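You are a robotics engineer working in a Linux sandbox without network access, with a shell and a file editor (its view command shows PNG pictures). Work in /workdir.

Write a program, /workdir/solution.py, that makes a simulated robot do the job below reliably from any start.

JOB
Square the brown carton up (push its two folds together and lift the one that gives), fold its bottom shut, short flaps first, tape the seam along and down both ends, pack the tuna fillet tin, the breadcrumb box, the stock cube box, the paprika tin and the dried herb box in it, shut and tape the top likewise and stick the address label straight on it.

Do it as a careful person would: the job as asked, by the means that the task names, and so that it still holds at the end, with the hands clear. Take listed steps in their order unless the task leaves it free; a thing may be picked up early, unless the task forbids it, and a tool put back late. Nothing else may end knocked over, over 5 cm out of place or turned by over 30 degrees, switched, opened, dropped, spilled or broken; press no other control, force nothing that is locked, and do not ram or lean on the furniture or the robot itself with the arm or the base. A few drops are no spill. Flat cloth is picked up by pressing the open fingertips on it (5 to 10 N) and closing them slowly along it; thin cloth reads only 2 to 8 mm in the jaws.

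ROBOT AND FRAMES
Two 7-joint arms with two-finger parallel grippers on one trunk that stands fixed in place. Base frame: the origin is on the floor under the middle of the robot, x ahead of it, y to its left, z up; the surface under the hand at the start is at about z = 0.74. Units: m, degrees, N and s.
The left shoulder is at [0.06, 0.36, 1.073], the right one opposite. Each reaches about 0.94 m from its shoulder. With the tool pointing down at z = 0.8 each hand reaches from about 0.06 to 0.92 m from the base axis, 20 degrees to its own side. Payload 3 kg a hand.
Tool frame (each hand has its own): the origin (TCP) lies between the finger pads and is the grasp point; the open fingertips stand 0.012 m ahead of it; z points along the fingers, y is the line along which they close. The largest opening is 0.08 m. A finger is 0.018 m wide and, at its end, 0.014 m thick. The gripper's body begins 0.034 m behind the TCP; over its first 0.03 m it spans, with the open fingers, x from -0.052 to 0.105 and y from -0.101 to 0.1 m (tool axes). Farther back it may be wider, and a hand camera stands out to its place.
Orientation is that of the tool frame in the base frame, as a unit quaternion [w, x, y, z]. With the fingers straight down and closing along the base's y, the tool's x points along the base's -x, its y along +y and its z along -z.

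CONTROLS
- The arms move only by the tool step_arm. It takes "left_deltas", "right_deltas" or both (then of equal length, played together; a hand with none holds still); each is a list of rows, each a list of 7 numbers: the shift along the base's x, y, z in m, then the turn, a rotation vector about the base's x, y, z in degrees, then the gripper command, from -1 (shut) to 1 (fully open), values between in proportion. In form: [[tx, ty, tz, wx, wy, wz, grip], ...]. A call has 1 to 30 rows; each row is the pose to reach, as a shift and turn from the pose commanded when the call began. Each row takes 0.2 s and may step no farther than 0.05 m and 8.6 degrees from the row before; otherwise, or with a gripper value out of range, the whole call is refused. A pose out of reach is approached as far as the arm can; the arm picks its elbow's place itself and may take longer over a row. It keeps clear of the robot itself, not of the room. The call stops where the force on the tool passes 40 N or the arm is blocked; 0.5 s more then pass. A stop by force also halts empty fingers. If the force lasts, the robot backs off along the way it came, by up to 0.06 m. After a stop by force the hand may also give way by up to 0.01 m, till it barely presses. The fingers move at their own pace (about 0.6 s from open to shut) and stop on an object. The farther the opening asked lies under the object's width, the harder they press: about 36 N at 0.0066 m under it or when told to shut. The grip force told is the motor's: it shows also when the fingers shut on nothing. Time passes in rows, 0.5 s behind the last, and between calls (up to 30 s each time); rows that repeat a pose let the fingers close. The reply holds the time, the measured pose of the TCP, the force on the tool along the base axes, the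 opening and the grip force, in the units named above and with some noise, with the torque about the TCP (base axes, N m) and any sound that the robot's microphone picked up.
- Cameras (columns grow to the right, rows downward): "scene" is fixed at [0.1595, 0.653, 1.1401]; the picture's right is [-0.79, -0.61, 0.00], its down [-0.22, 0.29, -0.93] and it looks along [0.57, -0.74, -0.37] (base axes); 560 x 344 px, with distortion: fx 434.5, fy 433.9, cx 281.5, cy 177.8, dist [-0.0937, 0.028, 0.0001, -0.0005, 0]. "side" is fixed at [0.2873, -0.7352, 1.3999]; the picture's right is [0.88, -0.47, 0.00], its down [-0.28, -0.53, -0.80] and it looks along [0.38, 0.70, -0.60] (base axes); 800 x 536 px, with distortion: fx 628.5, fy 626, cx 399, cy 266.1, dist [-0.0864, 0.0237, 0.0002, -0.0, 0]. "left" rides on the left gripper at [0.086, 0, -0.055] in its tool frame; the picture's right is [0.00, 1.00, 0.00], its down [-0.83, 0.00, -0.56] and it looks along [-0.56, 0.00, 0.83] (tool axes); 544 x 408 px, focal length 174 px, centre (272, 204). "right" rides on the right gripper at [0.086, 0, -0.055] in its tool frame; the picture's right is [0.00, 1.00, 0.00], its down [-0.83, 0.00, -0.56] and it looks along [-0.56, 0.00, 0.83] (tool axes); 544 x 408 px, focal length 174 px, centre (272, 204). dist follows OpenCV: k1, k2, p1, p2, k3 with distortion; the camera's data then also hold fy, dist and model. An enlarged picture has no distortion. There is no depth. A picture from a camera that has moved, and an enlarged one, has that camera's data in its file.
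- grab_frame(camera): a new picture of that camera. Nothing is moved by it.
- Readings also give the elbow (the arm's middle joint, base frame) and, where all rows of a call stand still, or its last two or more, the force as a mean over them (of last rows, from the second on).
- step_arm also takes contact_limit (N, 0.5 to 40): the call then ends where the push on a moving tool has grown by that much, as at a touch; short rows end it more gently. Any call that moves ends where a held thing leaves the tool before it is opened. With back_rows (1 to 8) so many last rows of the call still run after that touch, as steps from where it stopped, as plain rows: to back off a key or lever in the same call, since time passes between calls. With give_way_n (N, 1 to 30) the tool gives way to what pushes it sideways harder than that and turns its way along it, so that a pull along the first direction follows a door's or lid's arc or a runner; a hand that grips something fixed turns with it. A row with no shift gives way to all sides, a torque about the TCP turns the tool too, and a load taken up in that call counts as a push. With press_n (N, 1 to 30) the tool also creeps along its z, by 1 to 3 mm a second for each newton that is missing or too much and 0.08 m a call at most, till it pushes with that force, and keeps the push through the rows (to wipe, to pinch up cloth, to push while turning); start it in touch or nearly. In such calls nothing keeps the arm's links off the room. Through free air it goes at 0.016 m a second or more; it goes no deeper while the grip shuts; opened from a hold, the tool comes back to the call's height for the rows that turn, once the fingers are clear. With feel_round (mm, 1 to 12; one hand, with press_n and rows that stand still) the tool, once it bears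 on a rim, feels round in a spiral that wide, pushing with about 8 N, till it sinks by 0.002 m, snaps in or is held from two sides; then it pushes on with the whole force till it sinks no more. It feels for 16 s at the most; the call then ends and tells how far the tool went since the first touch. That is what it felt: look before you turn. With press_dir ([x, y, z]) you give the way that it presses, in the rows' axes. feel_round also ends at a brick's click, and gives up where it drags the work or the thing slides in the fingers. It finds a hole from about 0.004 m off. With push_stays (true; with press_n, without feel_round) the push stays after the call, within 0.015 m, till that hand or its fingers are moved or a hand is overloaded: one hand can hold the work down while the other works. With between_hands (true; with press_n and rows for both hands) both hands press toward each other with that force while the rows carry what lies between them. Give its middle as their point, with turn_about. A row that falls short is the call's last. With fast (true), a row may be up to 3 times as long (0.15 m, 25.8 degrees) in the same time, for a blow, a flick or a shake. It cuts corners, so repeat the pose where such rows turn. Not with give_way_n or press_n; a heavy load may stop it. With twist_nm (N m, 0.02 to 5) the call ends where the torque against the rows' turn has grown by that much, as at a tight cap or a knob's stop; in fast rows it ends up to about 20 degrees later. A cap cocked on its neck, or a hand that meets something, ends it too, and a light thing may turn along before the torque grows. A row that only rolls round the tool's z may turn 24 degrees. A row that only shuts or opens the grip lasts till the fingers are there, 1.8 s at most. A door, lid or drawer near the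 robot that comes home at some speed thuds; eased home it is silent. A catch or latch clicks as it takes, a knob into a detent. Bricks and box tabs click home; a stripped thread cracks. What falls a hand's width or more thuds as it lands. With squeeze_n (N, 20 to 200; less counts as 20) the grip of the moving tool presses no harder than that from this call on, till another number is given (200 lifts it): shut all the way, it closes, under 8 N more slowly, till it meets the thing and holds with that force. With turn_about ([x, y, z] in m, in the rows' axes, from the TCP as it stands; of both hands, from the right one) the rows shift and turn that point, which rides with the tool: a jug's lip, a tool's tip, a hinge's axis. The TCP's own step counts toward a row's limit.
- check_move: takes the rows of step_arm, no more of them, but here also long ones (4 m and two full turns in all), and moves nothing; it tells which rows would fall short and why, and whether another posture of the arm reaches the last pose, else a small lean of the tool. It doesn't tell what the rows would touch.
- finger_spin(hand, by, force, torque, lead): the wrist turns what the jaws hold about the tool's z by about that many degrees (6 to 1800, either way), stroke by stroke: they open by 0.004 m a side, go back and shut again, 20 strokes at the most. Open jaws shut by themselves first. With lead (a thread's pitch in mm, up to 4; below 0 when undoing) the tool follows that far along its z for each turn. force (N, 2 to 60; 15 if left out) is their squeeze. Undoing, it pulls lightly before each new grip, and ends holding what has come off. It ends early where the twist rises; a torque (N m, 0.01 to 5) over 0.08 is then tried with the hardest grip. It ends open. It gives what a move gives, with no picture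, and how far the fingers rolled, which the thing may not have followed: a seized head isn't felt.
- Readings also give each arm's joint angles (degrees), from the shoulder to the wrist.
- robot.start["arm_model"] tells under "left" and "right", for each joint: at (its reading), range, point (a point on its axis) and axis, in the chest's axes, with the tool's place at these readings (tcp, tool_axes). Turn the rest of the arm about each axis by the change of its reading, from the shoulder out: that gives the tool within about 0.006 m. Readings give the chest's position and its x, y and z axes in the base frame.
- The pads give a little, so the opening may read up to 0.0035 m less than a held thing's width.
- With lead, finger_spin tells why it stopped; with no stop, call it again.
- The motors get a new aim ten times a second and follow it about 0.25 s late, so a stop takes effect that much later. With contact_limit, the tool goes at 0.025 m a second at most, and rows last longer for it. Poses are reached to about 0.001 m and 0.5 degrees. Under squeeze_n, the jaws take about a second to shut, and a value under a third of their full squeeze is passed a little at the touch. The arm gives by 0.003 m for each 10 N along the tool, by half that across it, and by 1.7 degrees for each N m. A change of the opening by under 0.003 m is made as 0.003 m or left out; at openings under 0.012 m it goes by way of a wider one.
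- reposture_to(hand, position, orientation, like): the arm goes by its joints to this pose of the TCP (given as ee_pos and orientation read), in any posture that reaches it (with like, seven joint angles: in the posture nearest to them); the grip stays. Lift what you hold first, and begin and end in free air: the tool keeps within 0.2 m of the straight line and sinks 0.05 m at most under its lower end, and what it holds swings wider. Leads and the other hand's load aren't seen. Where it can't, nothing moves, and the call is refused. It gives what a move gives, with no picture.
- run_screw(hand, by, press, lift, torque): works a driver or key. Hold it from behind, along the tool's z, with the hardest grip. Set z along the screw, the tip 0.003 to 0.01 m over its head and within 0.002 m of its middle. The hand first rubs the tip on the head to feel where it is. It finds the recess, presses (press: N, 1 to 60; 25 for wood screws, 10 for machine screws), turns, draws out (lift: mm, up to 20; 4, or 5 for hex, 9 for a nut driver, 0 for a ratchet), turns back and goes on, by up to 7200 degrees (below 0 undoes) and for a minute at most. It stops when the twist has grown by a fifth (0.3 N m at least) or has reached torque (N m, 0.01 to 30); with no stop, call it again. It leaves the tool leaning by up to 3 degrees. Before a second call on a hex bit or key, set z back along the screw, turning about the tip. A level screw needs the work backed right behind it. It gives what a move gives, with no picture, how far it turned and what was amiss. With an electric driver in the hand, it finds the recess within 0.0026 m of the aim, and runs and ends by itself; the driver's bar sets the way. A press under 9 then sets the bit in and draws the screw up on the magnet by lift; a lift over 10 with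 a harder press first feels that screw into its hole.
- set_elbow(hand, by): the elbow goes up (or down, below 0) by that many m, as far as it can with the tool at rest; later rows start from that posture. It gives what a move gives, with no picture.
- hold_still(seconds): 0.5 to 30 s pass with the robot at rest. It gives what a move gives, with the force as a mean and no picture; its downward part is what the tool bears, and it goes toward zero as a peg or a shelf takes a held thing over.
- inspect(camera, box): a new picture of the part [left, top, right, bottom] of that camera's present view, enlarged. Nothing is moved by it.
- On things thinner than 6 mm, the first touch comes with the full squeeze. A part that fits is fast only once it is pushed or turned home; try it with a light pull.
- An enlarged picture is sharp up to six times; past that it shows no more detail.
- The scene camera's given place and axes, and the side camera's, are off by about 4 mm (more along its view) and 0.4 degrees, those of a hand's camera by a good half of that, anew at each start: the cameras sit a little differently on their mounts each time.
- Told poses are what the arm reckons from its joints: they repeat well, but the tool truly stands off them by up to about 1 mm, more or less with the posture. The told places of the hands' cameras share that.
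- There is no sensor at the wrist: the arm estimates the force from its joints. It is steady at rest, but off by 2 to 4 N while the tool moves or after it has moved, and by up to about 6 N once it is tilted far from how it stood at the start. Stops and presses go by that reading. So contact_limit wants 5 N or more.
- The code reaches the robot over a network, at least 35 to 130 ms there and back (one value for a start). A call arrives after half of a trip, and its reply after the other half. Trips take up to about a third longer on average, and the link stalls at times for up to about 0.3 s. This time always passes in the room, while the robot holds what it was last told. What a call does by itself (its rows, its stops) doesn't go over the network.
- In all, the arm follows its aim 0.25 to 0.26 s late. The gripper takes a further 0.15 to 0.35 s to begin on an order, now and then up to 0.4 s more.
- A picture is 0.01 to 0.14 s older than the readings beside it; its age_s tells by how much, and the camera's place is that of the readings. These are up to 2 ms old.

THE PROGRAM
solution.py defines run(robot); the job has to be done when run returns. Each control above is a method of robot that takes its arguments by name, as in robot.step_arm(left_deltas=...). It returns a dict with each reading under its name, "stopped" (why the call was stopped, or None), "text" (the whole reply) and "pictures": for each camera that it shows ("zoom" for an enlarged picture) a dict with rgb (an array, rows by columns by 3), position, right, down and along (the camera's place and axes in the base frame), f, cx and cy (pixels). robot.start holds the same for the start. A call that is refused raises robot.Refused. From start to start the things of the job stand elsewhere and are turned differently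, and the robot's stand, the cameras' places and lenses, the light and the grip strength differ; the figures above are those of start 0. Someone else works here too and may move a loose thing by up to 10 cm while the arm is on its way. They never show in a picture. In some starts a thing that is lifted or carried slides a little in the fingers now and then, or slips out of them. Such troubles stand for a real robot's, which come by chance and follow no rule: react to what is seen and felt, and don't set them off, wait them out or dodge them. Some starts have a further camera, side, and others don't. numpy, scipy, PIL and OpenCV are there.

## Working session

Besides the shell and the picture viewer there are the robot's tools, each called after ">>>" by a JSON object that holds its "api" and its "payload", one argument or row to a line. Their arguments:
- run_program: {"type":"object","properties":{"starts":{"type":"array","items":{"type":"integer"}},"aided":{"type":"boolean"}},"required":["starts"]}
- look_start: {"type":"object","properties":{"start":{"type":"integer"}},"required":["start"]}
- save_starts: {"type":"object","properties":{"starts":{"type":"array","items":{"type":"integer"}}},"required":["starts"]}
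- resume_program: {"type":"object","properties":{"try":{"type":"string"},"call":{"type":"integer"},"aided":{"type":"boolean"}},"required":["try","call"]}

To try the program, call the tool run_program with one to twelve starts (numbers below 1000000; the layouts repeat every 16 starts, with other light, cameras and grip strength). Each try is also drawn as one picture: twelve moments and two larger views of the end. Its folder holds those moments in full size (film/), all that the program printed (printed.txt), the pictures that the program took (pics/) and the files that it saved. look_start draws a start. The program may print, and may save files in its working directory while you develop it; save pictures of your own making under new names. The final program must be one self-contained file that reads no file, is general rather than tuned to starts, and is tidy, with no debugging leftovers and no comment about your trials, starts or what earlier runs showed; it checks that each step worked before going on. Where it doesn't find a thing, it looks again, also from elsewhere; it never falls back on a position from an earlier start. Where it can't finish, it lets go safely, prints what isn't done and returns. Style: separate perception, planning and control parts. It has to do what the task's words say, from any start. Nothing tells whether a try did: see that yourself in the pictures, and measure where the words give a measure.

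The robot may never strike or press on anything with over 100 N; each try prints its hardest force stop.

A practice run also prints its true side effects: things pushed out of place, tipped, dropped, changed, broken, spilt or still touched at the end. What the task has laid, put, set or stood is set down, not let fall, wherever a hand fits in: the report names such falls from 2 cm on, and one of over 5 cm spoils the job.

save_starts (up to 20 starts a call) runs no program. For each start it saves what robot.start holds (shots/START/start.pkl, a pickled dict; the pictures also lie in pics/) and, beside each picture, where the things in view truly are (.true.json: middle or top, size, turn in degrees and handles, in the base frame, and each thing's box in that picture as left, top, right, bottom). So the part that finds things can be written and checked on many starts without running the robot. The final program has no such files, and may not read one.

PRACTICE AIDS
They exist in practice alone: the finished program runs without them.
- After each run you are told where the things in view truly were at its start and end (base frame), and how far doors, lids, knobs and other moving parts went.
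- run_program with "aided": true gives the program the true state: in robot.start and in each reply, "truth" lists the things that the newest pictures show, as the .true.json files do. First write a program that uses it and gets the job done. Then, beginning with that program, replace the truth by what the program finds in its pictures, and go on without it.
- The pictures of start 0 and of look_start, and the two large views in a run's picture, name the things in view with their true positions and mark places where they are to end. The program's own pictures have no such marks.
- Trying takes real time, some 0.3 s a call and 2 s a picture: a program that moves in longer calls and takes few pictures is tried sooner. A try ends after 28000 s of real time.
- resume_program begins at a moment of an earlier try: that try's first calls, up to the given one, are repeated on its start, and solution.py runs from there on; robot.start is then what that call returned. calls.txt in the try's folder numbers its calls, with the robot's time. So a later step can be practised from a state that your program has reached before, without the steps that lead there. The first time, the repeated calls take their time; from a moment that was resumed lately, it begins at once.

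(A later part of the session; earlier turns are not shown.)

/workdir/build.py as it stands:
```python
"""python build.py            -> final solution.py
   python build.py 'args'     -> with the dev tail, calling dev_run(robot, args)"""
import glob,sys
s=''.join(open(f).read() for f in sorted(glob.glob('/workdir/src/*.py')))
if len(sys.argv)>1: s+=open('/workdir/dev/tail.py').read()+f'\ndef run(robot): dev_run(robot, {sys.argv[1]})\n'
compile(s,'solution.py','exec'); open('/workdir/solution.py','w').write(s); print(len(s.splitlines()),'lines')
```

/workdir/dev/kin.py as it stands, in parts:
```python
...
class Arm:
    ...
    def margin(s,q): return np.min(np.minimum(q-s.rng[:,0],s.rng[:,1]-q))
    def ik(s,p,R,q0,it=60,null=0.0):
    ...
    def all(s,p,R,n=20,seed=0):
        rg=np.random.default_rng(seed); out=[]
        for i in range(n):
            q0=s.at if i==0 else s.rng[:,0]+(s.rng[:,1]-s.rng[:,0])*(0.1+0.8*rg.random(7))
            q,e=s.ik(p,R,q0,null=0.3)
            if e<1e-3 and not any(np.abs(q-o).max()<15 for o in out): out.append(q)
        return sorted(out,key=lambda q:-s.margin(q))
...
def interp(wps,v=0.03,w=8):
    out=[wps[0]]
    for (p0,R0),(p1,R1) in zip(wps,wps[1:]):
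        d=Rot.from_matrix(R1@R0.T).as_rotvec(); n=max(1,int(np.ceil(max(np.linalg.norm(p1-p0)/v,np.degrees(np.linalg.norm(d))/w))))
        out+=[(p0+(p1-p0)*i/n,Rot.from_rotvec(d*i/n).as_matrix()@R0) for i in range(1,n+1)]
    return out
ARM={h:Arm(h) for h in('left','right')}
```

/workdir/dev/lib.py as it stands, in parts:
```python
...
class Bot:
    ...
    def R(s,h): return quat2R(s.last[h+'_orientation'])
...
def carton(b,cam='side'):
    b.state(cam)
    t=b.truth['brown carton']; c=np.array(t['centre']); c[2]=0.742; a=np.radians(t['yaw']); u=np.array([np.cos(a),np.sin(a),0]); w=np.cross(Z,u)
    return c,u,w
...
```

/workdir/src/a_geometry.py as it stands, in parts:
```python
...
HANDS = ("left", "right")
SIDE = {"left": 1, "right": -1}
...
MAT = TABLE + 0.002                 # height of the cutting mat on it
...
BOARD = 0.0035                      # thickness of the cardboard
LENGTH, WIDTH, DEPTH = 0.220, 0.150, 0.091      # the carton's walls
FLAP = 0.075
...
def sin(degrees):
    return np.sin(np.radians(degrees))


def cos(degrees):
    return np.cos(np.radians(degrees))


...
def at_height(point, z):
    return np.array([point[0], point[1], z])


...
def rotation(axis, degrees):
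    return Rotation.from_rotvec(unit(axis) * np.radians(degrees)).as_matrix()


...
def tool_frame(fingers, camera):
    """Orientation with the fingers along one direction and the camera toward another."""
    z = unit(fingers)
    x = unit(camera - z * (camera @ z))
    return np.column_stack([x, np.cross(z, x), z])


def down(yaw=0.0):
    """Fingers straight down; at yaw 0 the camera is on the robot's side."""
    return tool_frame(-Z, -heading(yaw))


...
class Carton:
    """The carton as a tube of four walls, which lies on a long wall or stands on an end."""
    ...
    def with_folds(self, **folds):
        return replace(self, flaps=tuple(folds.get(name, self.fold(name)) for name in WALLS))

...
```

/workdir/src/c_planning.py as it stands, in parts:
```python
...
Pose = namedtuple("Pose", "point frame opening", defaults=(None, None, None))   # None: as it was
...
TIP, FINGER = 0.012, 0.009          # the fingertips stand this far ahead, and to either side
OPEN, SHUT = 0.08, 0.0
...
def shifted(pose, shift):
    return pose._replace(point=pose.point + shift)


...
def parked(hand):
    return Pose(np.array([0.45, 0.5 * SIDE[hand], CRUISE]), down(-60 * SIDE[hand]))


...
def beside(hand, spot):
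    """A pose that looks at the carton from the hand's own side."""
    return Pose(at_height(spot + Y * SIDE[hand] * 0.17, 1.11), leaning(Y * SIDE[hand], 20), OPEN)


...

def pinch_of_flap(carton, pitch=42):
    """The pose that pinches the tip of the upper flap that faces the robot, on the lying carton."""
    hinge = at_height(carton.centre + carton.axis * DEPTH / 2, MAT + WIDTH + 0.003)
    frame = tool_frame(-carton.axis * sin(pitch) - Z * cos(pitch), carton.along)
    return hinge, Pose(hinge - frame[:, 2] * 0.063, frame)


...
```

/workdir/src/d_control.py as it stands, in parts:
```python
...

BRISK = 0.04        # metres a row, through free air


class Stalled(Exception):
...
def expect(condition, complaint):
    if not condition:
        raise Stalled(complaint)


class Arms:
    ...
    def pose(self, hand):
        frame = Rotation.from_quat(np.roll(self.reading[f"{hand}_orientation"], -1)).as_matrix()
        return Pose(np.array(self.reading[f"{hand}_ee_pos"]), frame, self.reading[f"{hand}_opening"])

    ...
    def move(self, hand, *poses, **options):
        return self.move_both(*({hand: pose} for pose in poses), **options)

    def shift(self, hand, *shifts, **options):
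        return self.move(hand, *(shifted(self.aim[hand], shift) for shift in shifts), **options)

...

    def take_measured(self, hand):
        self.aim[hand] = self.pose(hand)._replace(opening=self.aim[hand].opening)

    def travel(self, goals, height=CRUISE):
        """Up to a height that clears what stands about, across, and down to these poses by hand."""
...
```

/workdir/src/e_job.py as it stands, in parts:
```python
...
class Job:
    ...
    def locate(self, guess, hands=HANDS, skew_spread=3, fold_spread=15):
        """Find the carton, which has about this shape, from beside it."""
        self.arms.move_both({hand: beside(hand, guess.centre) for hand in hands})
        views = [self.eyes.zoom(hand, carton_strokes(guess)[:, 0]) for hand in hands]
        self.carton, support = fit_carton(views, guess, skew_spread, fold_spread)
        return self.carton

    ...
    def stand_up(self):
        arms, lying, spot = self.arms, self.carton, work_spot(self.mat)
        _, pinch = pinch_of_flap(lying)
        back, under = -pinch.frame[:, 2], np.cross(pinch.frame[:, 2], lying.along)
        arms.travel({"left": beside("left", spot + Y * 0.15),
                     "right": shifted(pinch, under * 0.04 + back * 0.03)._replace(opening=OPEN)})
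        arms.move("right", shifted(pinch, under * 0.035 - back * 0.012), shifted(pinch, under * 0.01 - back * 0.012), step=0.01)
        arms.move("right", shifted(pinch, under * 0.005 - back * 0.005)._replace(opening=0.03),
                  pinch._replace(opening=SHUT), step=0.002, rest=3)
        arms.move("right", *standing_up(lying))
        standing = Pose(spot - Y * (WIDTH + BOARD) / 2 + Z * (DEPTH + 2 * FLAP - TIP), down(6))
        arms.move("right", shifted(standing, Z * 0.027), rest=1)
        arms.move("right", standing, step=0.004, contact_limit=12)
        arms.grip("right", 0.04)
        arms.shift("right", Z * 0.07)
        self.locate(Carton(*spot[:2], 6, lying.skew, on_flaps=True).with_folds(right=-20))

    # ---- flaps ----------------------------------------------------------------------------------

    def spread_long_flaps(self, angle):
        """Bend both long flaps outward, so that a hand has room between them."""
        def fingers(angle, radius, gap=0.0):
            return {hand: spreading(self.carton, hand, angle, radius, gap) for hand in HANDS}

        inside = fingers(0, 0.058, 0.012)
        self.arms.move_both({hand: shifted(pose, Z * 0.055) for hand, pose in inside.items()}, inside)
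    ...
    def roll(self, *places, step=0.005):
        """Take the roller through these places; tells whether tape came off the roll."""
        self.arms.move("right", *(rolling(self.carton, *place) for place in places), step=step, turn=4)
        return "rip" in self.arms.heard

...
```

View /workdir/v/a.png

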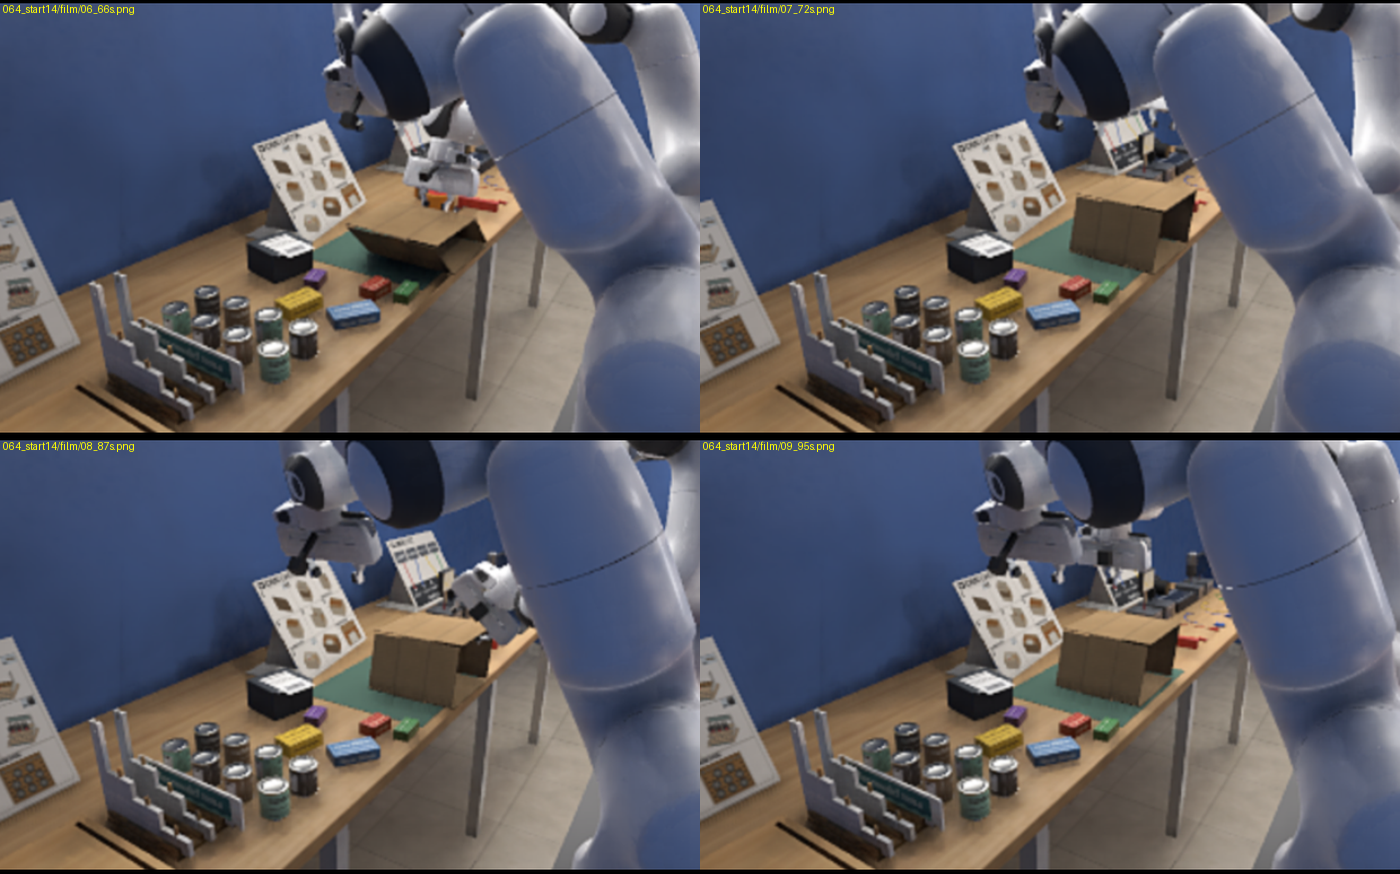

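```bash
cd /workdir; python - <<'E'
import re
p='src/c_planning.py'; s=open(p).read()
a=s.index('def pinch_of_flap'); b=s.index('# ---- flaps')
s=s[:a]+'''PINCH_PITCH = 40        # the wrist cannot lean the fingers much farther from the vertical, this near the robot


def upper_hinge(carton):
    """The middle of the hinge of the upper flap that faces the robot, on the lying carton."""
    middle = carton.centre + carton.slant * WIDTH / 2 + carton.axis * DEPTH / 2
    return middle + Z * BOARD / 2


def pinch(carton, hinge, pitch):
    frame = tool_frame(-carton.axis * sin(pitch) - Z * cos(pitch), carton.along)
    return Pose(hinge - frame[:, 2] * 0.063, frame)


def pinching(carton, bend, opening):
    """The upper fingertip on that flap, which the lower finger has bent up this far."""
    frame = pinch(carton, 0, PINCH_PITCH).frame
    fingertip = upper_hinge(carton) + (carton.axis * cos(bend) + Z * sin(bend)) * (0.063 - TIP)
    return Pose(fingertip + np.cross(frame[:, 2], carton.along) * opening / 2 - frame[:, 2] * TIP, frame, opening)


def standing_up(carton):
    """Poses that tip the lying carton up over its far lower edge and draw it in while lifting it."""
    edge = at_height(carton.centre - carton.axis * (DEPTH / 2 + FLAP), MAT)
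    poses = []
    for angle in range(10, 91, 10):
        lift = np.interp(angle, (0, 20, 90), (0, 0.012, 0.045))
        hinge = edge + rotation(-carton.along, angle) @ (upper_hinge(carton) - edge) + carton.axis * 0.2 * angle / 90
        poses.append(pinch(carton, hinge + Z * lift, min(PINCH_PITCH, 90 - angle)))
    return poses


'''+s[b:]
open(p,'w').write(s)
p='src/e_job.py'; s=open(p).read()
a=s.index('        _, pinch = pinch_of_flap(lying)'); b=s.index('        arms.move("right", *standing_up(lying))')
s=s[:a]+'''        around = shifted(pinching(lying, 0, 0.05), Z * 0.005)
        arms.travel({"left": beside("left", spot + Y * 0.15), "right": shifted(around, Z * 0.05)})
        arms.move("right", around, shifted(pinching(lying, 0, 0.024), Z * 0.003), step=0.01, rest=2)
        arms.move("right", pinching(lying, 12, 0.019), pinching(lying, 25, 0.014), pinching(lying, 38, SHUT),
                  pinching(lying, 90 - PINCH_PITCH, SHUT), step=0.004, rest=2)
        expect(arms.pose("right").opening > 0.0015, "the fingers miss the flap")
'''+s[b:]
open(p,'w').write(s)
E
python build.py 'first=2,oracle=True,setup=resumed("/workdir/runs/063_start14/state2.pkl")'
```

```text
1672 lines
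```

>>> {"api": "resume_program", "payload": {
  "try": "063_start14",
  "call": 37,
  "aided": true
}}

```text
start 14: the program ran to its end; ended at 84 s after 2 calls; force stops 0; side effects: none; picture: runs/065_start14/film.png
truly, at the start (base frame, m): brown carton middle [0.692, -0.336, 0.744], turned -90.0 degrees; tuna fillet tin middle [0.591, 0.018, 0.753], turned -126.0 degrees; brown carton inside top [0.652, -0.336, 0.82], turned -90.0 degrees; breadcrumb box middle [0.708, 0.046, 0.756], turned -103.0 degrees; stock cube box middle [0.546, -0.128, 0.752], turned -86.0 degrees; paprika tin middle [0.61, -0.102, 0.755], turned 83.0 degrees; dried herb box middle [0.75, -0.07, 0.753], turned -74.0 degrees; address label middle [0.838, -0.078, 0.815], turned -103.0 degrees; brown carton back bottom flap middle [0.609, -0.486, 0.753], turned to 0.0 degrees (shut 90.0, open 0.0); brown carton right bottom flap middle [0.613, -0.521, 0.746], turned to -0.0 degrees (shut 90.0, open 0.0); brown carton front bottom flap middle [0.608, -0.336, 0.744], turned to 0.0 degrees (shut 90.0, open 0.0); brown carton left bottom flap middle [0.612, -0.301, 0.75], turned to 0.0 degrees (shut 90.0, open 0.0); brown carton back wall middle [0.692, -0.486, 0.753], turned to 178.0 degrees (shut 90.0, open 0.0); brown carton right wall middle [0.693, -0.521, 0.746], turned to 2.0 degrees (shut 90.0, open 0.0); brown carton left wall middle [0.692, -0.301, 0.75], turned to 2.0 degrees (shut 90.0, open 0.0); stepped side middle [0.735, 0.41, 0.835], turned 0.0 degrees
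truly, at the end (base frame, m): brown carton middle [0.617, -0.396, 0.744], turned -92.0 degrees; tuna fillet tin middle [0.591, 0.018, 0.753], turned -126.0 degrees; breadcrumb box middle [0.708, 0.046, 0.756], turned -103.0 degrees; stock cube box middle [0.546, -0.128, 0.752], turned -86.0 degrees; paprika tin middle [0.61, -0.102, 0.755], turned 83.0 degrees; dried herb box middle [0.75, -0.07, 0.753], turned -74.0 degrees; address label middle [0.838, -0.078, 0.815], turned -103.0 degrees; brown carton back bottom flap middle [0.532, -0.428, 0.893], turned to 0.0 degrees (shut 90.0, open 0.0); brown carton back wall middle [0.616, -0.43, 0.893], turned to 103.5 degrees (shut 90.0, open 0.0); brown carton right bottom flap middle [0.533, -0.522, 0.818], turned to -0.0 degrees (shut 90.0, open 0.0); brown carton left bottom flap middle [0.54, -0.299, 0.819], turned to 0.0 degrees (shut 90.0, open 0.0); brown carton front bottom flap middle [0.533, -0.393, 0.744], turned to 0.1 degrees (shut 90.0, open 0.0); brown carton right wall middle [0.613, -0.525, 0.818], turned to 76.5 degrees (shut 90.0, open 0.0); brown carton left wall middle [0.62, -0.301, 0.819], turned to 76.5 degrees (shut 90.0, open 0.0); brown carton back top flap middle [0.7, -0.433, 0.893], turned to 0.0 degrees (shut 90.0, open 0.0); brown carton right top flap middle [0.693, -0.527, 0.818], turned to -0.0 degrees (shut 90.0, open 0.0)
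truly, parts that move: brown carton back bottom flap turns from 90 (shut) to 0 (open) degrees: 0 at the start, 0 to 0 on the way, 0 at the end; brown carton right bottom flap turns from 90 (shut) to 0 (open) degrees: -0 at the start, -0 to -0 on the way, -0 at the end; brown carton front bottom flap turns from 90 (shut) to 0 (open) degrees: 0 at the start, 0 to 0.1 on the way, 0.1 at the end; brown carton left bottom flap turns from 90 (shut) to 0 (open) degrees: 0 at the start, 0 to 0 on the way, 0 at the end; brown carton back wall turns from 90 (shut) to 0 (open) degrees: 178 at the start, 103.5 to 178 on the way, 103.5 at the end; brown carton right wall turns from 90 (shut) to 0 (open) degrees: 2 at the start, 2 to 76.5 on the way, 76.5 at the end; brown carton left wall turns from 90 (shut) to 0 (open) degrees: 2 at the start, 2 to 76.5 on the way, 76.5 at the end; brown carton back top flap turns from 90 (shut) to 0 (open) degrees: 0 at the start, 0 to 0 on the way, 0 at the end
== 2 stand the carton on end [0] t=79.7 real 0
  [1] stand_up L p[0.639 0.005 1.111] F[ 2 -1  0] o80 q-20,27,57,94,-6,60,-56 R p[ 0.492 -0.426  0.94 ] F[ 0 -4  2] o50 q58,-11,-67,169,9,-25,-110 
  [2] stand_up R p[ 0.493 -0.426  0.9  ] F[ 1 -3  2] o50 q114,-10,-126,168,0,-32,-103 right hand out of reach, approached as far as the arm can: row 5 (row 5: joint 6 at its end (1 is at the shoulder); short by 0.009 m and 0.0 degrees) 
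STALLED stand the carton on end a pose was out of reach
```

```bash
cd /workdir; cat dev/kin.py; cat dev/src.py; cat dev/t_sq.py
```

```text
import numpy as np, pickle
from lib import *
S0=pickle.load(open('/workdir/shots/0/start.pkl','rb'))
def rodr(a,t):
    K=np.array([[0,-a[2],a[1]],[a[2],0,-a[0]],[-a[1],a[0],0]]); return np.eye(3)+np.sin(t)*K+(1-np.cos(t))*K@K
class Arm:
    def __init__(s,h,start=S0):
        m=start['arm_model'][h]; s.h=h; s.at=np.array(m['at']); s.rng=np.array(m['range']); o=np.array(start['chest position']); C=np.array(start['chest axes']).T
        s.pt=[o+C@np.array(p) for p in m['point']]; s.ax=[unit(C@np.array(a)) for a in m['axis']]
        s.p0=o+C@np.array(m['tcp']); s.R0=C@np.array(m['tool_axes']).T
    def fk(s,q,full=False):
        R=np.eye(3); t=np.zeros(3); P=[];A=[]
        for i in range(7):
            P.append(R@s.pt[i]+t); A.append(R@s.ax[i])
            Q=rodr(s.ax[i],np.radians(q[i]-s.at[i])); t=R@(s.pt[i]-Q@s.pt[i])+t; R=R@Q
        p=R@s.p0+t; Rt=R@s.R0
        return (p,Rt,np.array(P),np.array(A)) if full else (p,Rt)
    def margin(s,q): return np.min(np.minimum(q-s.rng[:,0],s.rng[:,1]-q))
    def ik(s,p,R,q0,it=60,null=0.0):
        q=np.array(q0,float); mid=s.rng.mean(1); half=(s.rng[:,1]-s.rng[:,0])/2
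        for k in range(it):
            pp,RR,P,A=s.fk(q,True)
            e=np.r_[p-pp,0.3*Rot.from_matrix(R@RR.T).as_rotvec()]
            if np.linalg.norm(e)<2e-4 and (null==0 or k>it-10): break
            J=np.vstack([np.cross(A,pp-P).T,0.3*A.T]); n=np.linalg.norm(e)
            if n>0.1: e=e*0.1/n
            Ji=J.T@np.linalg.inv(J@J.T+1e-4*np.eye(6)); dq=Ji@e
            if null and k<it-12:
                g=-((q-mid)/half)**7; dq=dq+(np.eye(7)-Ji@J)@g*null
            q=np.clip(q+np.degrees(dq),s.rng[:,0],s.rng[:,1])
        pp,RR=s.fk(q); return q,np.linalg.norm(p-pp)+0.3*np.linalg.norm(Rot.from_matrix(R@RR.T).as_rotvec())
    def all(s,p,R,n=20,seed=0):
        rg=np.random.default_rng(seed); out=[]
        for i in range(n):
            q0=s.at if i==0 else s.rng[:,0]+(s.rng[:,1]-s.rng[:,0])*(0.1+0.8*rg.random(7))
            q,e=s.ik(p,R,q0,null=0.3)
            if e<1e-3 and not any(np.abs(q-o).max()<15 for o in out): out.append(q)
        return sorted(out,key=lambda q:-s.margin(q))
    def path(s,poses,q0=None,null=0.15):
        q=s.at if q0 is None else q0; out=[]
        for p,R in poses:
            q,e=s.ik(p,R,q,it=20,null=null); out.append((q,e))
        return out
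def interp(wps,v=0.03,w=8):
    out=[wps[0]]
    for (p0,R0),(p1,R1) in zip(wps,wps[1:]):
        d=Rot.from_matrix(R1@R0.T).as_rotvec(); n=max(1,int(np.ceil(max(np.linalg.norm(p1-p0)/v,np.degrees(np.linalg.norm(d))/w))))
        out+=[(p0+(p1-p0)*i/n,Rot.from_rotvec(d*i/n).as_matrix()@R0) for i in range(1,n+1)]
    return out
ARM={h:Arm(h) for h in('left','right')}
import glob
for f in sorted(glob.glob('/workdir/src/*.py')): exec(compile(open(f).read(),f,'exec'))
np.set_printoptions(precision=3,suppress=True,linewidth=170)
from t_plan import *
for s in (5,11,12,14,15):
    goods,gun,label,mat,fixed=scene(s); ob=fixed+list(goods.values()); t0=time.time()
    flat=plan_squaring(mat,ob); p=Squaring(flat)
    cl=lambda poses:round(1000*clearance(np.concatenate([hand_points(q) for q in poses]),ob))
    print(s,'flat',round(flat.x,3),round(flat.y-mat[1],3),round(p.slide,3),'clear L',cl([p.left(2,-0.013)]),[cl([p.left(a,0)]) for a in range(24,85,6)],'R',cl([p.right(2,-0.013)]),'reach',round(p.reach,4),round(time.time()-t0,1))
```

```bash
cd /workdir/dev; cat > t_pinch.py <<'E'
import kin
from src import *
import src
A=kin.ARM['right']
for y in (-0.41,-0.25):
  for x in (0.62,0.65,0.68,0.72):
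    c=Carton(x,y,-90,76,lying=True); row=[]
    for pitch in (25,30,35,40,50,60):
        src.PINCH_PITCH=pitch
        P=src.pinching(c,0,0.05)
        sol=[q for q in A.all(P.point,P.frame,n=12) if abs(q[4])<70]
        row.append('-' if not sol else f"{pitch}:q4={sol[0][3]:.0f},q6={sol[0][5]:.0f}")
    print(y,x,row)
E
python t_pinch.py
```

```text
-0.41 0.62 ['25:q4=163,q6=-8', '30:q4=160,q6=-20', '35:q4=165,q6=-27', '-', '-', '-']
-0.41 0.65 ['25:q4=151,q6=-3', '30:q4=157,q6=-16', '35:q4=159,q6=-26', '-', '-', '-']
-0.41 0.68 ['25:q4=147,q6=-0', '30:q4=153,q6=-13', '35:q4=154,q6=-23', '40:q4=155,q6=-32', '-', '-']
-0.41 0.72 ['25:q4=142,q6=1', '30:q4=139,q6=-8', '35:q4=148,q6=-19', '40:q4=149,q6=-27', '-', '-']
-0.25 0.62 ['25:q4=155,q6=-4', '30:q4=159,q6=-19', '35:q4=164,q6=-26', '-', '-', '-']
-0.25 0.65 ['25:q4=149,q6=0', '30:q4=156,q6=-15', '35:q4=160,q6=-23', '40:q4=160,q6=-32', '-', '-']
-0.25 0.68 ['25:q4=145,q6=3', '30:q4=152,q6=-12', '35:q4=154,q6=-21', '40:q4=155,q6=-29', '-', '-']
-0.25 0.72 ['25:q4=139,q6=6', '30:q4=140,q6=-8', '35:q4=147,q6=-18', '40:q4=148,q6=-26', '-', '-']
```

```bash
cd /workdir; python - <<'E'
p='src/c_planning.py'; s=open(p).read()
s=s.replace("PINCH_PITCH = 40 ","PINCH_PITCH = 30 ")
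open(p,'w').write(s)
p='src/e_job.py'; s=open(p).read()
s=s.replace("shifted(pinching(lying, 0, 0.024), Z * 0.003)","shifted(pinching(lying, 0, 0.026), Z * 0.003)")
s=s.replace("pinching(lying, 12, 0.019), pinching(lying, 25, 0.014), pinching(lying, 38, SHUT),","pinching(lying, 15, 0.02), pinching(lying, 30, 0.015), pinching(lying, 45, SHUT),")
open(p,'w').write(s)
E
python build.py 'first=2,oracle=True,setup=resumed("/workdir/runs/063_start14/state2.pkl")'
```

```text
1672 lines
```

>>> {"api": "resume_program", "payload": {
  "try": "063_start14",
  "call": 37,
  "aided": true
}}

```text
start 14: the program ran to its end; ended at 90 s after 3 calls; force stops 0; side effects: none; picture: runs/066_start14/film.png
truly, at the start (base frame, m): brown carton middle [0.692, -0.336, 0.744], turned -90.0 degrees; tuna fillet tin middle [0.591, 0.018, 0.753], turned -126.0 degrees; brown carton inside top [0.652, -0.336, 0.82], turned -90.0 degrees; breadcrumb box middle [0.708, 0.046, 0.756], turned -103.0 degrees; stock cube box middle [0.546, -0.128, 0.752], turned -86.0 degrees; paprika tin middle [0.61, -0.102, 0.755], turned 83.0 degrees; dried herb box middle [0.75, -0.07, 0.753], turned -74.0 degrees; address label middle [0.838, -0.078, 0.815], turned -103.0 degrees; brown carton back bottom flap middle [0.609, -0.486, 0.753], turned to 0.0 degrees (shut 90.0, open 0.0); brown carton right bottom flap middle [0.613, -0.521, 0.746], turned to -0.0 degrees (shut 90.0, open 0.0); brown carton front bottom flap middle [0.608, -0.336, 0.744], turned to 0.0 degrees (shut 90.0, open 0.0); brown carton left bottom flap middle [0.612, -0.301, 0.75], turned to 0.0 degrees (shut 90.0, open 0.0); brown carton back wall middle [0.692, -0.486, 0.753], turned to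 178.0 degrees (shut 90.0, open 0.0); brown carton right wall middle [0.693, -0.521, 0.746], turned to 2.0 degrees (shut 90.0, open 0.0); brown carton left wall middle [0.692, -0.301, 0.75], turned to 2.0 degrees (shut 90.0, open 0.0); stepped side middle [0.735, 0.41, 0.835], turned 0.0 degrees
truly, at the end (base frame, m): brown carton middle [0.629, -0.396, 0.744], turned -91.0 degrees; tuna fillet tin middle [0.591, 0.018, 0.753], turned -126.0 degrees; breadcrumb box middle [0.708, 0.046, 0.756], turned -103.0 degrees; stock cube box middle [0.546, -0.128, 0.752], turned -86.0 degrees; paprika tin middle [0.61, -0.102, 0.755], turned 83.0 degrees; dried herb box middle [0.75, -0.07, 0.753], turned -74.0 degrees; address label middle [0.838, -0.078, 0.815], turned -103.0 degrees; brown carton back bottom flap middle [0.544, -0.431, 0.893], turned to -0.1 degrees (shut 90.0, open 0.0); brown carton back wall middle [0.628, -0.433, 0.893], turned to 104.2 degrees (shut 90.0, open 0.0); brown carton right bottom flap middle [0.546, -0.524, 0.818], turned to -0.0 degrees (shut 90.0, open 0.0); brown carton left bottom flap middle [0.551, -0.301, 0.819], turned to 0.0 degrees (shut 90.0, open 0.0); brown carton back top flap middle [0.712, -0.434, 0.893], turned to 0.0 degrees (shut 90.0, open 0.0); brown carton right wall middle [0.626, -0.526, 0.818], turned to 75.8 degrees (shut 90.0, open 0.0); brown carton left wall middle [0.631, -0.303, 0.819], turned to 75.8 degrees (shut 90.0, open 0.0); brown carton front bottom flap middle [0.545, -0.394, 0.744], turned to 0.5 degrees (shut 90.0, open 0.0); brown carton right top flap middle [0.706, -0.528, 0.818], turned to -0.0 degrees (shut 90.0, open 0.0)
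truly, parts that move: brown carton back bottom flap turns from 90 (shut) to 0 (open) degrees: 0 at the start, -0.1 to 0.6 on the way, -0.1 at the end; brown carton right bottom flap turns from 90 (shut) to 0 (open) degrees: -0 at the start, -0 to -0 on the way, -0 at the end; brown carton front bottom flap turns from 90 (shut) to 0 (open) degrees: 0 at the start, 0 to 0.5 on the way, 0.5 at the end; brown carton left bottom flap turns from 90 (shut) to 0 (open) degrees: 0 at the start, 0 to 0 on the way, 0 at the end; brown carton back wall turns from 90 (shut) to 0 (open) degrees: 178 at the start, 103.5 to 178 on the way, 104.2 at the end; brown carton right wall turns from 90 (shut) to 0 (open) degrees: 2 at the start, 2 to 76.5 on the way, 75.8 at the end; brown carton left wall turns from 90 (shut) to 0 (open) degrees: 2 at the start, 2 to 76.5 on the way, 75.8 at the end; brown carton back top flap turns from 90 (shut) to 0 (open) degrees: 0 at the start, 0 to 0 on the way, 0 at the end
== 2 stand the carton on end [0] t=79.7 real 0
  [1] stand_up L p[0.638 0.005 1.111] F[ 1 -1  0] o80 q-20,27,57,94,-6,60,-55 R p[ 0.491 -0.426  0.946] F[ 0 -2  2] o50 q15,-10,-16,164,38,-5,-129 
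  [2] stand_up R p[ 0.502 -0.427  0.9  ] F[ 0 -2  2] o26 q94,-10,-96,162,32,-15,-127 
  [3] stand_up R p[ 0.538 -0.428  0.947] F[ 1 -2  2] o0 q32,-4,-34,156,32,-3,-123 
STALLED stand the carton on end the fingers miss the flap
```

```bash
cd /workdir/dev; cat > t_pinch.py <<'E'
import kin
from src import *
import src
A=kin.ARM['right']
print(A.at, kin.ARM['left'].at)
for y in (-0.42,-0.22):
  for x in (0.615,0.66):
    c=Carton(x,y,-90,76,lying=True)
    for psi in (0,25):
        P=pinch(c,upper_hinge(c),60); R=rotation(P.frame[:,1],psi*np.sign(P.frame[0,1])*-1)@P.frame
        under=np.cross(P.frame[:,2],c.along)
        for nm,p in (('pre',P.point-R[:,2]*0.05+under*0.015),('pinch',P.point)):
            sol=A.all(p,R,n=25)
            print(y,x,psi,nm,np.round(R[:,2],2),[(round(A.margin(q)),np.round(q).astype(int).tolist()) for q in sol if abs(q[0])<100][:2])
E
python t_pinch.py; cd ..; grep -h -A8 "== 2 stand" runs/060*/printed.txt | cut -c1-200
```

```text
[ 15.89  -5.78   5.26 140.3    0.74  45.48  20.57] [  8.59 -15.85   7.83 144.14   2.71  51.59  14.43]
-0.42 0.615 0 pre [ 0.87  0.   -0.5 ] [(8, [49, -77, -101, 164, -156, 33, -18]), (5, [-5, -14, -8, 162, 159, 29, 100])]
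-0.42 0.615 0 pinch [ 0.87  0.   -0.5 ] [(8, [-86, -73, 97, 162, 156, 61, -186]), (8, [94, 73, -83, 162, 156, 61, -185])]
-0.42 0.615 25 pre [ 0.78 -0.42 -0.45] [(13, [-66, -86, 109, 160, 151, 24, -154]), (11, [-36, -15, 35, 163, -144, 34, 66])]
-0.42 0.615 25 pinch [ 0.78 -0.42 -0.45] [(18, [24, -4, -30, 156, -146, 39, 57]), (18, [-5, -4, -1, 156, -146, 38, 59])]
-0.42 0.66 0 pre [ 0.87  0.   -0.5 ] [(10, [-84, -72, 94, 163, 154, 61, -185]), (10, [96, 72, -86, 163, 154, 61, -185])]
-0.42 0.66 0 pinch [ 0.87  0.   -0.5 ] [(9, [88, 74, -82, 154, 155, 59, -184]), (9, [-92, -74, 98, 154, 155, 59, -184])]
-0.42 0.66 25 pre [ 0.78 -0.42 -0.45] [(18, [-51, -9, 50, 156, -142, 34, 62]), (17, [-3, -6, 1, 157, -141, 38, 56])]
-0.42 0.66 25 pinch [ 0.78 -0.42 -0.45] [(21, [89, -19, -97, 150, -143, 48, 41]), (20, [-92, 22, 84, 151, -144, 49, 38])]
-0.22 0.615 0 pre [ 0.87  0.   -0.5 ] [(14, [-45, -81, 104, 160, 150, 28, -149]), (13, [3, -12, 18, 161, -148, 30, 76])]
-0.22 0.615 0 pinch [ 0.87  0.   -0.5 ] [(17, [-83, 29, 94, 156, -147, 47, 45]), (17, [97, -37, -88, 157, -147, 51, 38])]
-0.22 0.615 25 pre [ 0.78 -0.42 -0.45] [(17, [14, -5, 21, 157, -100, 52, 45]), (17, [31, -5, 3, 157, -100, 53, 45])]
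-0.22 0.615 25 pinch [ 0.78 -0.42 -0.45] [(23, [-76, -4, 103, 151, -107, 47, 48]), (23, [68, 1, -41, 151, -108, 50, 47])]
-0.22 0.66 0 pre [ 0.87  0.   -0.5 ] [(17, [81, -13, -66, 155, -147, 37, 59]), (16, [-88, 32, 98, 158, -145, 47, 41])]
-0.22 0.66 0 pinch [ 0.87  0.   -0.5 ] [(16, [-69, 22, 81, 147, -148, 40, 50]), (13, [-66, -82, 103, 145, 151, 32, -157])]
-0.22 0.66 25 pre [ 0.78 -0.42 -0.45] [(24, [-63, -11, 93, 150, -100, 42, 46]), (24, [67, 0, -37, 150, -104, 51, 44])]
-0.22 0.66 25 pinch [ 0.78 -0.42 -0.45] [(32, [-84, -22, 107, 142, -104, 30, 51]), (30, [67, 9, -44, 144, -108, 43, 47])]
== 2 stand the carton on end [31] t=68.1 real 92
  [32] stand_up L p[0.634 0.028 1.11 ] F[-2 -1  1] o80 R p[ 0.477 -0.342  1.027] F[-1 -2 -1] o80 
  [33] stand_up R p[ 0.539 -0.34   0.913] F[-2  0  0] o80 
  [34] stand_up R p[ 0.547 -0.34   0.926] F[ 0 -2 -2] o4 
  [35] stand_up R p[ 0.72  -0.337  1.016] F[-2 -1  0] o3 
  [36] stand_up R p[ 0.634 -0.369  0.998] F[-1  0 -1] o2 
  [37] stand_up R p[ 0.634 -0.369  0.992] F[-2 -1  2] o2 stopped in row 3 (right hand): the force on the tool changed by as much as was asked; the commanded pose now lies on the row's line, as far alo
  [38] stand_up R p[ 0.634 -0.369  0.992] F[-2 -1  2] o40 
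  [39] stand_up R p[ 0.633 -0.37   1.063] F[-1  0  0] o40 
```

```bash
cd /workdir; python - <<'E'
p='src/c_planning.py'; s=open(p).read()
a=s.index('PINCH_PITCH = 30'); b=s.index('# ---- flaps')
s=s[:a]+'''def upper_hinge(carton):
    """The middle of the hinge of the upper flap that faces the robot, on the lying carton."""
    return carton.centre + carton.slant * WIDTH / 2 + carton.axis * DEPTH / 2 + Z * BOARD / 2


def pinch(carton, hinge, pitch):
    """The fingers on that flap's tip, pointing at its hinge and this far from straight down."""
    frame = tool_frame(-carton.axis * sin(pitch) - Z * cos(pitch), carton.along)
    return Pose(hinge - frame[:, 2] * 0.063, frame)


def standing_up(carton):
    """Poses that tip the lying carton up over its far lower edge and draw it in while lifting it."""
    edge = at_height(carton.centre - carton.axis * (DEPTH / 2 + FLAP), MAT)
    poses = []
    for angle in range(10, 91, 10):
        lift = np.interp(angle, (0, 20, 90), (0, 0.012, 0.045))
        hinge = edge + rotation(-carton.along, angle) @ (upper_hinge(carton) - edge) + carton.axis * 0.2 * angle / 90
        poses.append(pinch(carton, hinge + Z * lift, min(60, 90 - angle)))
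    return poses


'''+s[b:]
open(p,'w').write(s)
p='src/e_job.py'; s=open(p).read()
a=s.index('        around = shifted(pinching'); b=s.index('        arms.move("right", *standing_up(lying))')
s=s[:a]+'''        grasp = pinch(lying, upper_hinge(lying), 60)
        back, under = -grasp.frame[:, 2], np.cross(grasp.frame[:, 2], lying.along)
        arms.travel({"left": beside("left", spot + Y * 0.15),
                     "right": shifted(grasp, back * 0.08 + Z * 0.06)._replace(opening=OPEN)})
        arms.move("right", shifted(grasp, under * 0.015 + back * 0.05), shifted(grasp, under * 0.015))
        arms.move("right", shifted(grasp, under * 0.01)._replace(opening=0.03), grasp._replace(opening=SHUT), step=0.003, rest=3)
        expect(arms.pose("right").opening > 0.0015, "the fingers miss the flap")
'''+s[b:]
s=s.replace('''        arms.shift("right", Z * 0.07)
        self.locate(Carton(*spot[:2], 6, lying.skew, on_flaps=True).with_folds(right=-20))''','''        arms.shift("right", Z * 0.07)
        arms.unwind("right")
        self.locate(Carton(*spot[:2], 6, lying.skew, on_flaps=True))''')
open(p,'w').write(s)
p='src/d_control.py'; s=open(p).read()
s=s.replace('''    def take_measured(self, hand):''','''    def unwind(self, hand):
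        """Park a hand, and bring its arm back to an easy posture if the shoulder has swung round."""
        self.travel({hand: parked(hand)})
        joints = self.reading[f"{hand}_joint angles"]
        if max(abs(joints[0]), abs(joints[2]), abs(joints[4])) > 75:
            point, frame, _ = self.aim[hand]
            self.reading = self.robot.reposture_to(
                hand=hand, position=point.tolist(), orientation=np.roll(Rotation.from_matrix(frame).as_quat(), 1).tolist(),
                like=[0, -10, 0, 140, 0, 45, float(-SIDE[hand] * -60)])
            self.take_measured(hand)

    def take_measured(self, hand):''')
open(p,'w').write(s)
E
cd dev; python - <<'E'
import kin
from src import *
for h in HANDS:
    P=parked(h); A=kin.ARM[h]
    print(h,[np.round(q).astype(int).tolist() for q in A.all(P.point,P.frame,n=6)], np.round(A.ik(P.point,P.frame,A.at)[0]))
E
```

```text
left [[82, 63, -115, 140, 54, 84, -123], [4, -24, -23, 145, -10, 58, -71]] [  4. -23. -22. 145. -10.  58. -71.]
right [[82, 63, -115, 140, 54, 84, -123], [6, -24, -25, 145, -12, 58, -70]] [  6. -24. -25. 145. -11.  58. -71.]
```

```bash
cd /workdir; python - <<'E'
p='src/d_control.py'; s=open(p).read()
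s=s.replace("like=[0, -10, 0, 140, 0, 45, float(-SIDE[hand] * -60)])","like=EASY_POSTURE)")
s=s.replace("BRISK = 0.04        # metres a row, through free air\n","BRISK = 0.04                                        # metres a row, through free air\nEASY_POSTURE = [5, -24, -24, 145, -10, 58, -70]     # joint angles of a parked arm\n")
open(p,'w').write(s)
E
python build.py 'first=2,oracle=True,setup=resumed("/workdir/runs/063_start14/state2.pkl")'
```

```text
1676 lines
```

>>> {"api": "resume_program", "payload": {
  "try": "063_start14",
  "call": 37,
  "aided": true
}}

```text
start 14: the program ran to its end; ended at 610 s after 256 calls; force stops 0; side effects: none; picture: runs/067_start14/film.png
truly, at the start (base frame, m): brown carton middle [0.692, -0.336, 0.744], turned -90.0 degrees; tuna fillet tin middle [0.591, 0.018, 0.753], turned -126.0 degrees; brown carton inside top [0.652, -0.336, 0.82], turned -90.0 degrees; breadcrumb box middle [0.708, 0.046, 0.756], turned -103.0 degrees; stock cube box middle [0.546, -0.128, 0.752], turned -86.0 degrees; paprika tin middle [0.61, -0.102, 0.755], turned 83.0 degrees; dried herb box middle [0.75, -0.07, 0.753], turned -74.0 degrees; address label middle [0.838, -0.078, 0.815], turned -103.0 degrees; brown carton back bottom flap middle [0.609, -0.486, 0.753], turned to 0.0 degrees (shut 90.0, open 0.0); brown carton right bottom flap middle [0.613, -0.521, 0.746], turned to -0.0 degrees (shut 90.0, open 0.0); brown carton front bottom flap middle [0.608, -0.336, 0.744], turned to 0.0 degrees (shut 90.0, open 0.0); brown carton left bottom flap middle [0.612, -0.301, 0.75], turned to 0.0 degrees (shut 90.0, open 0.0); brown carton back wall middle [0.692, -0.486, 0.753], turned to 178.0 degrees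 (shut 90.0, open 0.0); brown carton right wall middle [0.693, -0.521, 0.746], turned to 2.0 degrees (shut 90.0, open 0.0); brown carton left wall middle [0.692, -0.301, 0.75], turned to 2.0 degrees (shut 90.0, open 0.0); stepped side middle [0.735, 0.41, 0.835], turned 0.0 degrees
truly, at the end (base frame, m): brown carton middle [0.631, -0.237, 0.789], turned 1.0 degrees; tuna fillet tin middle [0.683, -0.314, 0.763], turned -179.0 degrees; breadcrumb box middle [0.579, -0.315, 0.765], turned 1.0 degrees; stock cube box middle [0.634, -0.367, 0.757], turned 1.0 degrees; paprika tin middle [0.636, -0.322, 0.794], turned 90.0 degrees; dried herb box middle [0.632, -0.264, 0.759], turned 0.0 degrees; address label middle [0.838, -0.078, 0.815], turned -103.0 degrees; brown carton right top flap middle [0.744, -0.312, 0.869], turned to 0.1 degrees (shut 90.0, open 0.0); brown carton right wall middle [0.744, -0.312, 0.789], turned to 90.3 degrees (shut 90.0, open 0.0); brown carton back top flap middle [0.634, -0.429, 0.839], turned to -83.7 degrees (shut 90.0, open 0.0); brown carton front top flap middle [0.631, -0.199, 0.838], turned to -85.3 degrees (shut 90.0, open 0.0); brown carton left top flap middle [0.554, -0.316, 0.85], turned to 60.9 degrees (shut 90.0, open 0.0); brown carton back wall middle [0.633, -0.391, 0.789], turned to 89.7 degrees (shut 90.0, open 0.0); brown carton right bottom flap middle [0.706, -0.313, 0.747], turned to 89.7 degrees (shut 90.0, open 0.0); brown carton back bottom flap middle [0.632, -0.353, 0.744], turned to 90.0 degrees (shut 90.0, open 0.0); brown carton front bottom flap middle [0.632, -0.275, 0.744], turned to 90.1 degrees (shut 90.0, open 0.0)
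truly, parts that move: brown carton back bottom flap turns from 90 (shut) to 0 (open) degrees: 0 at the start, -87 to 90.3 on the way, 90 at the end; brown carton right bottom flap turns from 90 (shut) to 0 (open) degrees: -0 at the start, -0 to 120 on the way, 89.7 at the end; brown carton front bottom flap turns from 90 (shut) to 0 (open) degrees: 0 at the start, -88.7 to 90.3 on the way, 90.1 at the end; brown carton left bottom flap turns from 90 (shut) to 0 (open) degrees: 0 at the start, 0 to 119.1 on the way, 89.7 at the end; brown carton back wall turns from 90 (shut) to 0 (open) degrees: 178 at the start, 89.6 to 178 on the way, 89.7 at the end; brown carton right wall turns from 90 (shut) to 0 (open) degrees: 2 at the start, 2 to 90.4 on the way, 90.3 at the end; brown carton left wall turns from 90 (shut) to 0 (open) degrees: 2 at the start, 2 to 90.4 on the way, 90.3 at the end; brown carton back top flap turns from 90 (shut) to 0 (open) degrees: 0 at the start, -160 to 5.7 on the way, -83.7 at the end
  0.881] F[ 1  0 -2] o0 q-2,43,34,103,-37,20,82 
  [230] pack R p[ 0.451 -0.5    1.051] F[ 2 -1  0] o52 q-83,-42,57,142,37,68,-109 
  [231] search L p[ 0.68  -0.029  1.05 ] F[ 1 -1 -1] o79 q3,45,47,68,-31,80,46 
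  [233] close_in L p[0.45 0.5  1.05] F[ 1 -1  0] o79 q-52,-25,30,144,14,59,-91 
  [234] close_in R p[ 0.704 -0.047  0.876] F[1 0 1] o74 q-110,-68,112,80,64,74,-19 
  [236] pick R p[ 0.703 -0.046  0.79 ] F[1 0 1] o74 q-112,-75,118,79,68,68,-19 
  [237] pick R p[ 0.704 -0.046  0.766] F[0 0 0] o74 q-113,-77,119,78,69,66,-19 
  [238] pick R p[ 0.704 -0.046  0.766] F[0 0 0] o58 q-113,-77,119,78,69,66,-19 
  [239] pick R p[ 0.703 -0.046  0.846] F[1 0 0] o58 q-110,-70,114,81,66,71,-19 
  [240] put R p[ 0.641 -0.104  0.901] F[0 0 1] o58 q-100,-54,112,104,55,64,-98 
  [241] put R p[ 0.641 -0.264  0.821] F[1 0 1] o58 q-112,-55,118,114,63,54,-118 
  [242] put R p[ 0.641 -0.264  0.804] F[0 0 1] o58 q-114,-57,120,113,64,53,-119 
  [243] put R p[ 0.641 -0.264  0.805] F[1 0 1] o71 q-114,-57,120,113,64,53,-119 
  [244] put R p[ 0.641 -0.264  0.915] F[ 0 -1  0] o71 q-106,-49,107,115,54,61,-114 
== 12 fold the top's short flaps [244] t=584.0 real 609
  [245] locate L p[ 0.641 -0.146  1.109] F[ 1 -2  0] o79 q7,44,49,67,-19,68,-42 R p[ 0.641 -0.485  1.11 ] F[1 0 0] o80 q-135,-31,102,97,46,91,-130 
   LOCATE [247] seen (0.6410,-0.3153) yaw 0.2 skew 89.5 flaps [  1 -86   1 -85] | true (0.6405,-0.3150) yaw 0.0 skew 89.7 flaps [  0 -86   0 -84]
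  [248] fold_short_flaps R p[ 0.527 -0.295  0.924] F[0 1 1] o0 q-84,-45,91,138,56,58,-121 
  [249] fold_short_flaps R p[ 0.606 -0.295  0.847] F[3 1 2] o0 q-118,-36,126,125,45,42,-113 
  [250] fold_short_flaps R p[ 0.589 -0.296  0.815] F[2 0 4] o0 q-120,-38,130,127,49,38,-116 
  [251] fold_short_flaps R p[ 0.586 -0.295  0.893] F[1 1 0] o0 q-109,-29,116,129,38,44,-110 
  [252] fold_short_flaps R p[ 0.586 -0.295  0.983] F[1 0 0] o0 q-94,-20,99,128,24,52,-101 
  [253] locate L p[ 0.641 -0.145  1.111] F[2 0 0] o79 q7,44,49,67,-19,67,-42 R p[ 0.641 -0.485  1.111] F[ 0 -1  0] o80 q-140,-23,112,98,38,86,-126 
   LOCATE [255] seen (0.6333,-0.3146) yaw 1.0 skew 89.5 flaps [  2 -86  59 -84] | true (0.6320,-0.3140) yaw 1.0 skew 89.7 flaps [  0 -85  61 -84]
  [256] fold_short_flaps R p[ 0.728 -0.325  0.983] F[1 0 1] o0 q-131,-42,121,94,42,68,-112 right hand out of reach, approached as far as the arm can: row 6 (row 6: the arm would meet the other arm; short by 0.006 m and 0.0 degrees) 
STALLED fold the top's short flaps a pose was out of reach
```

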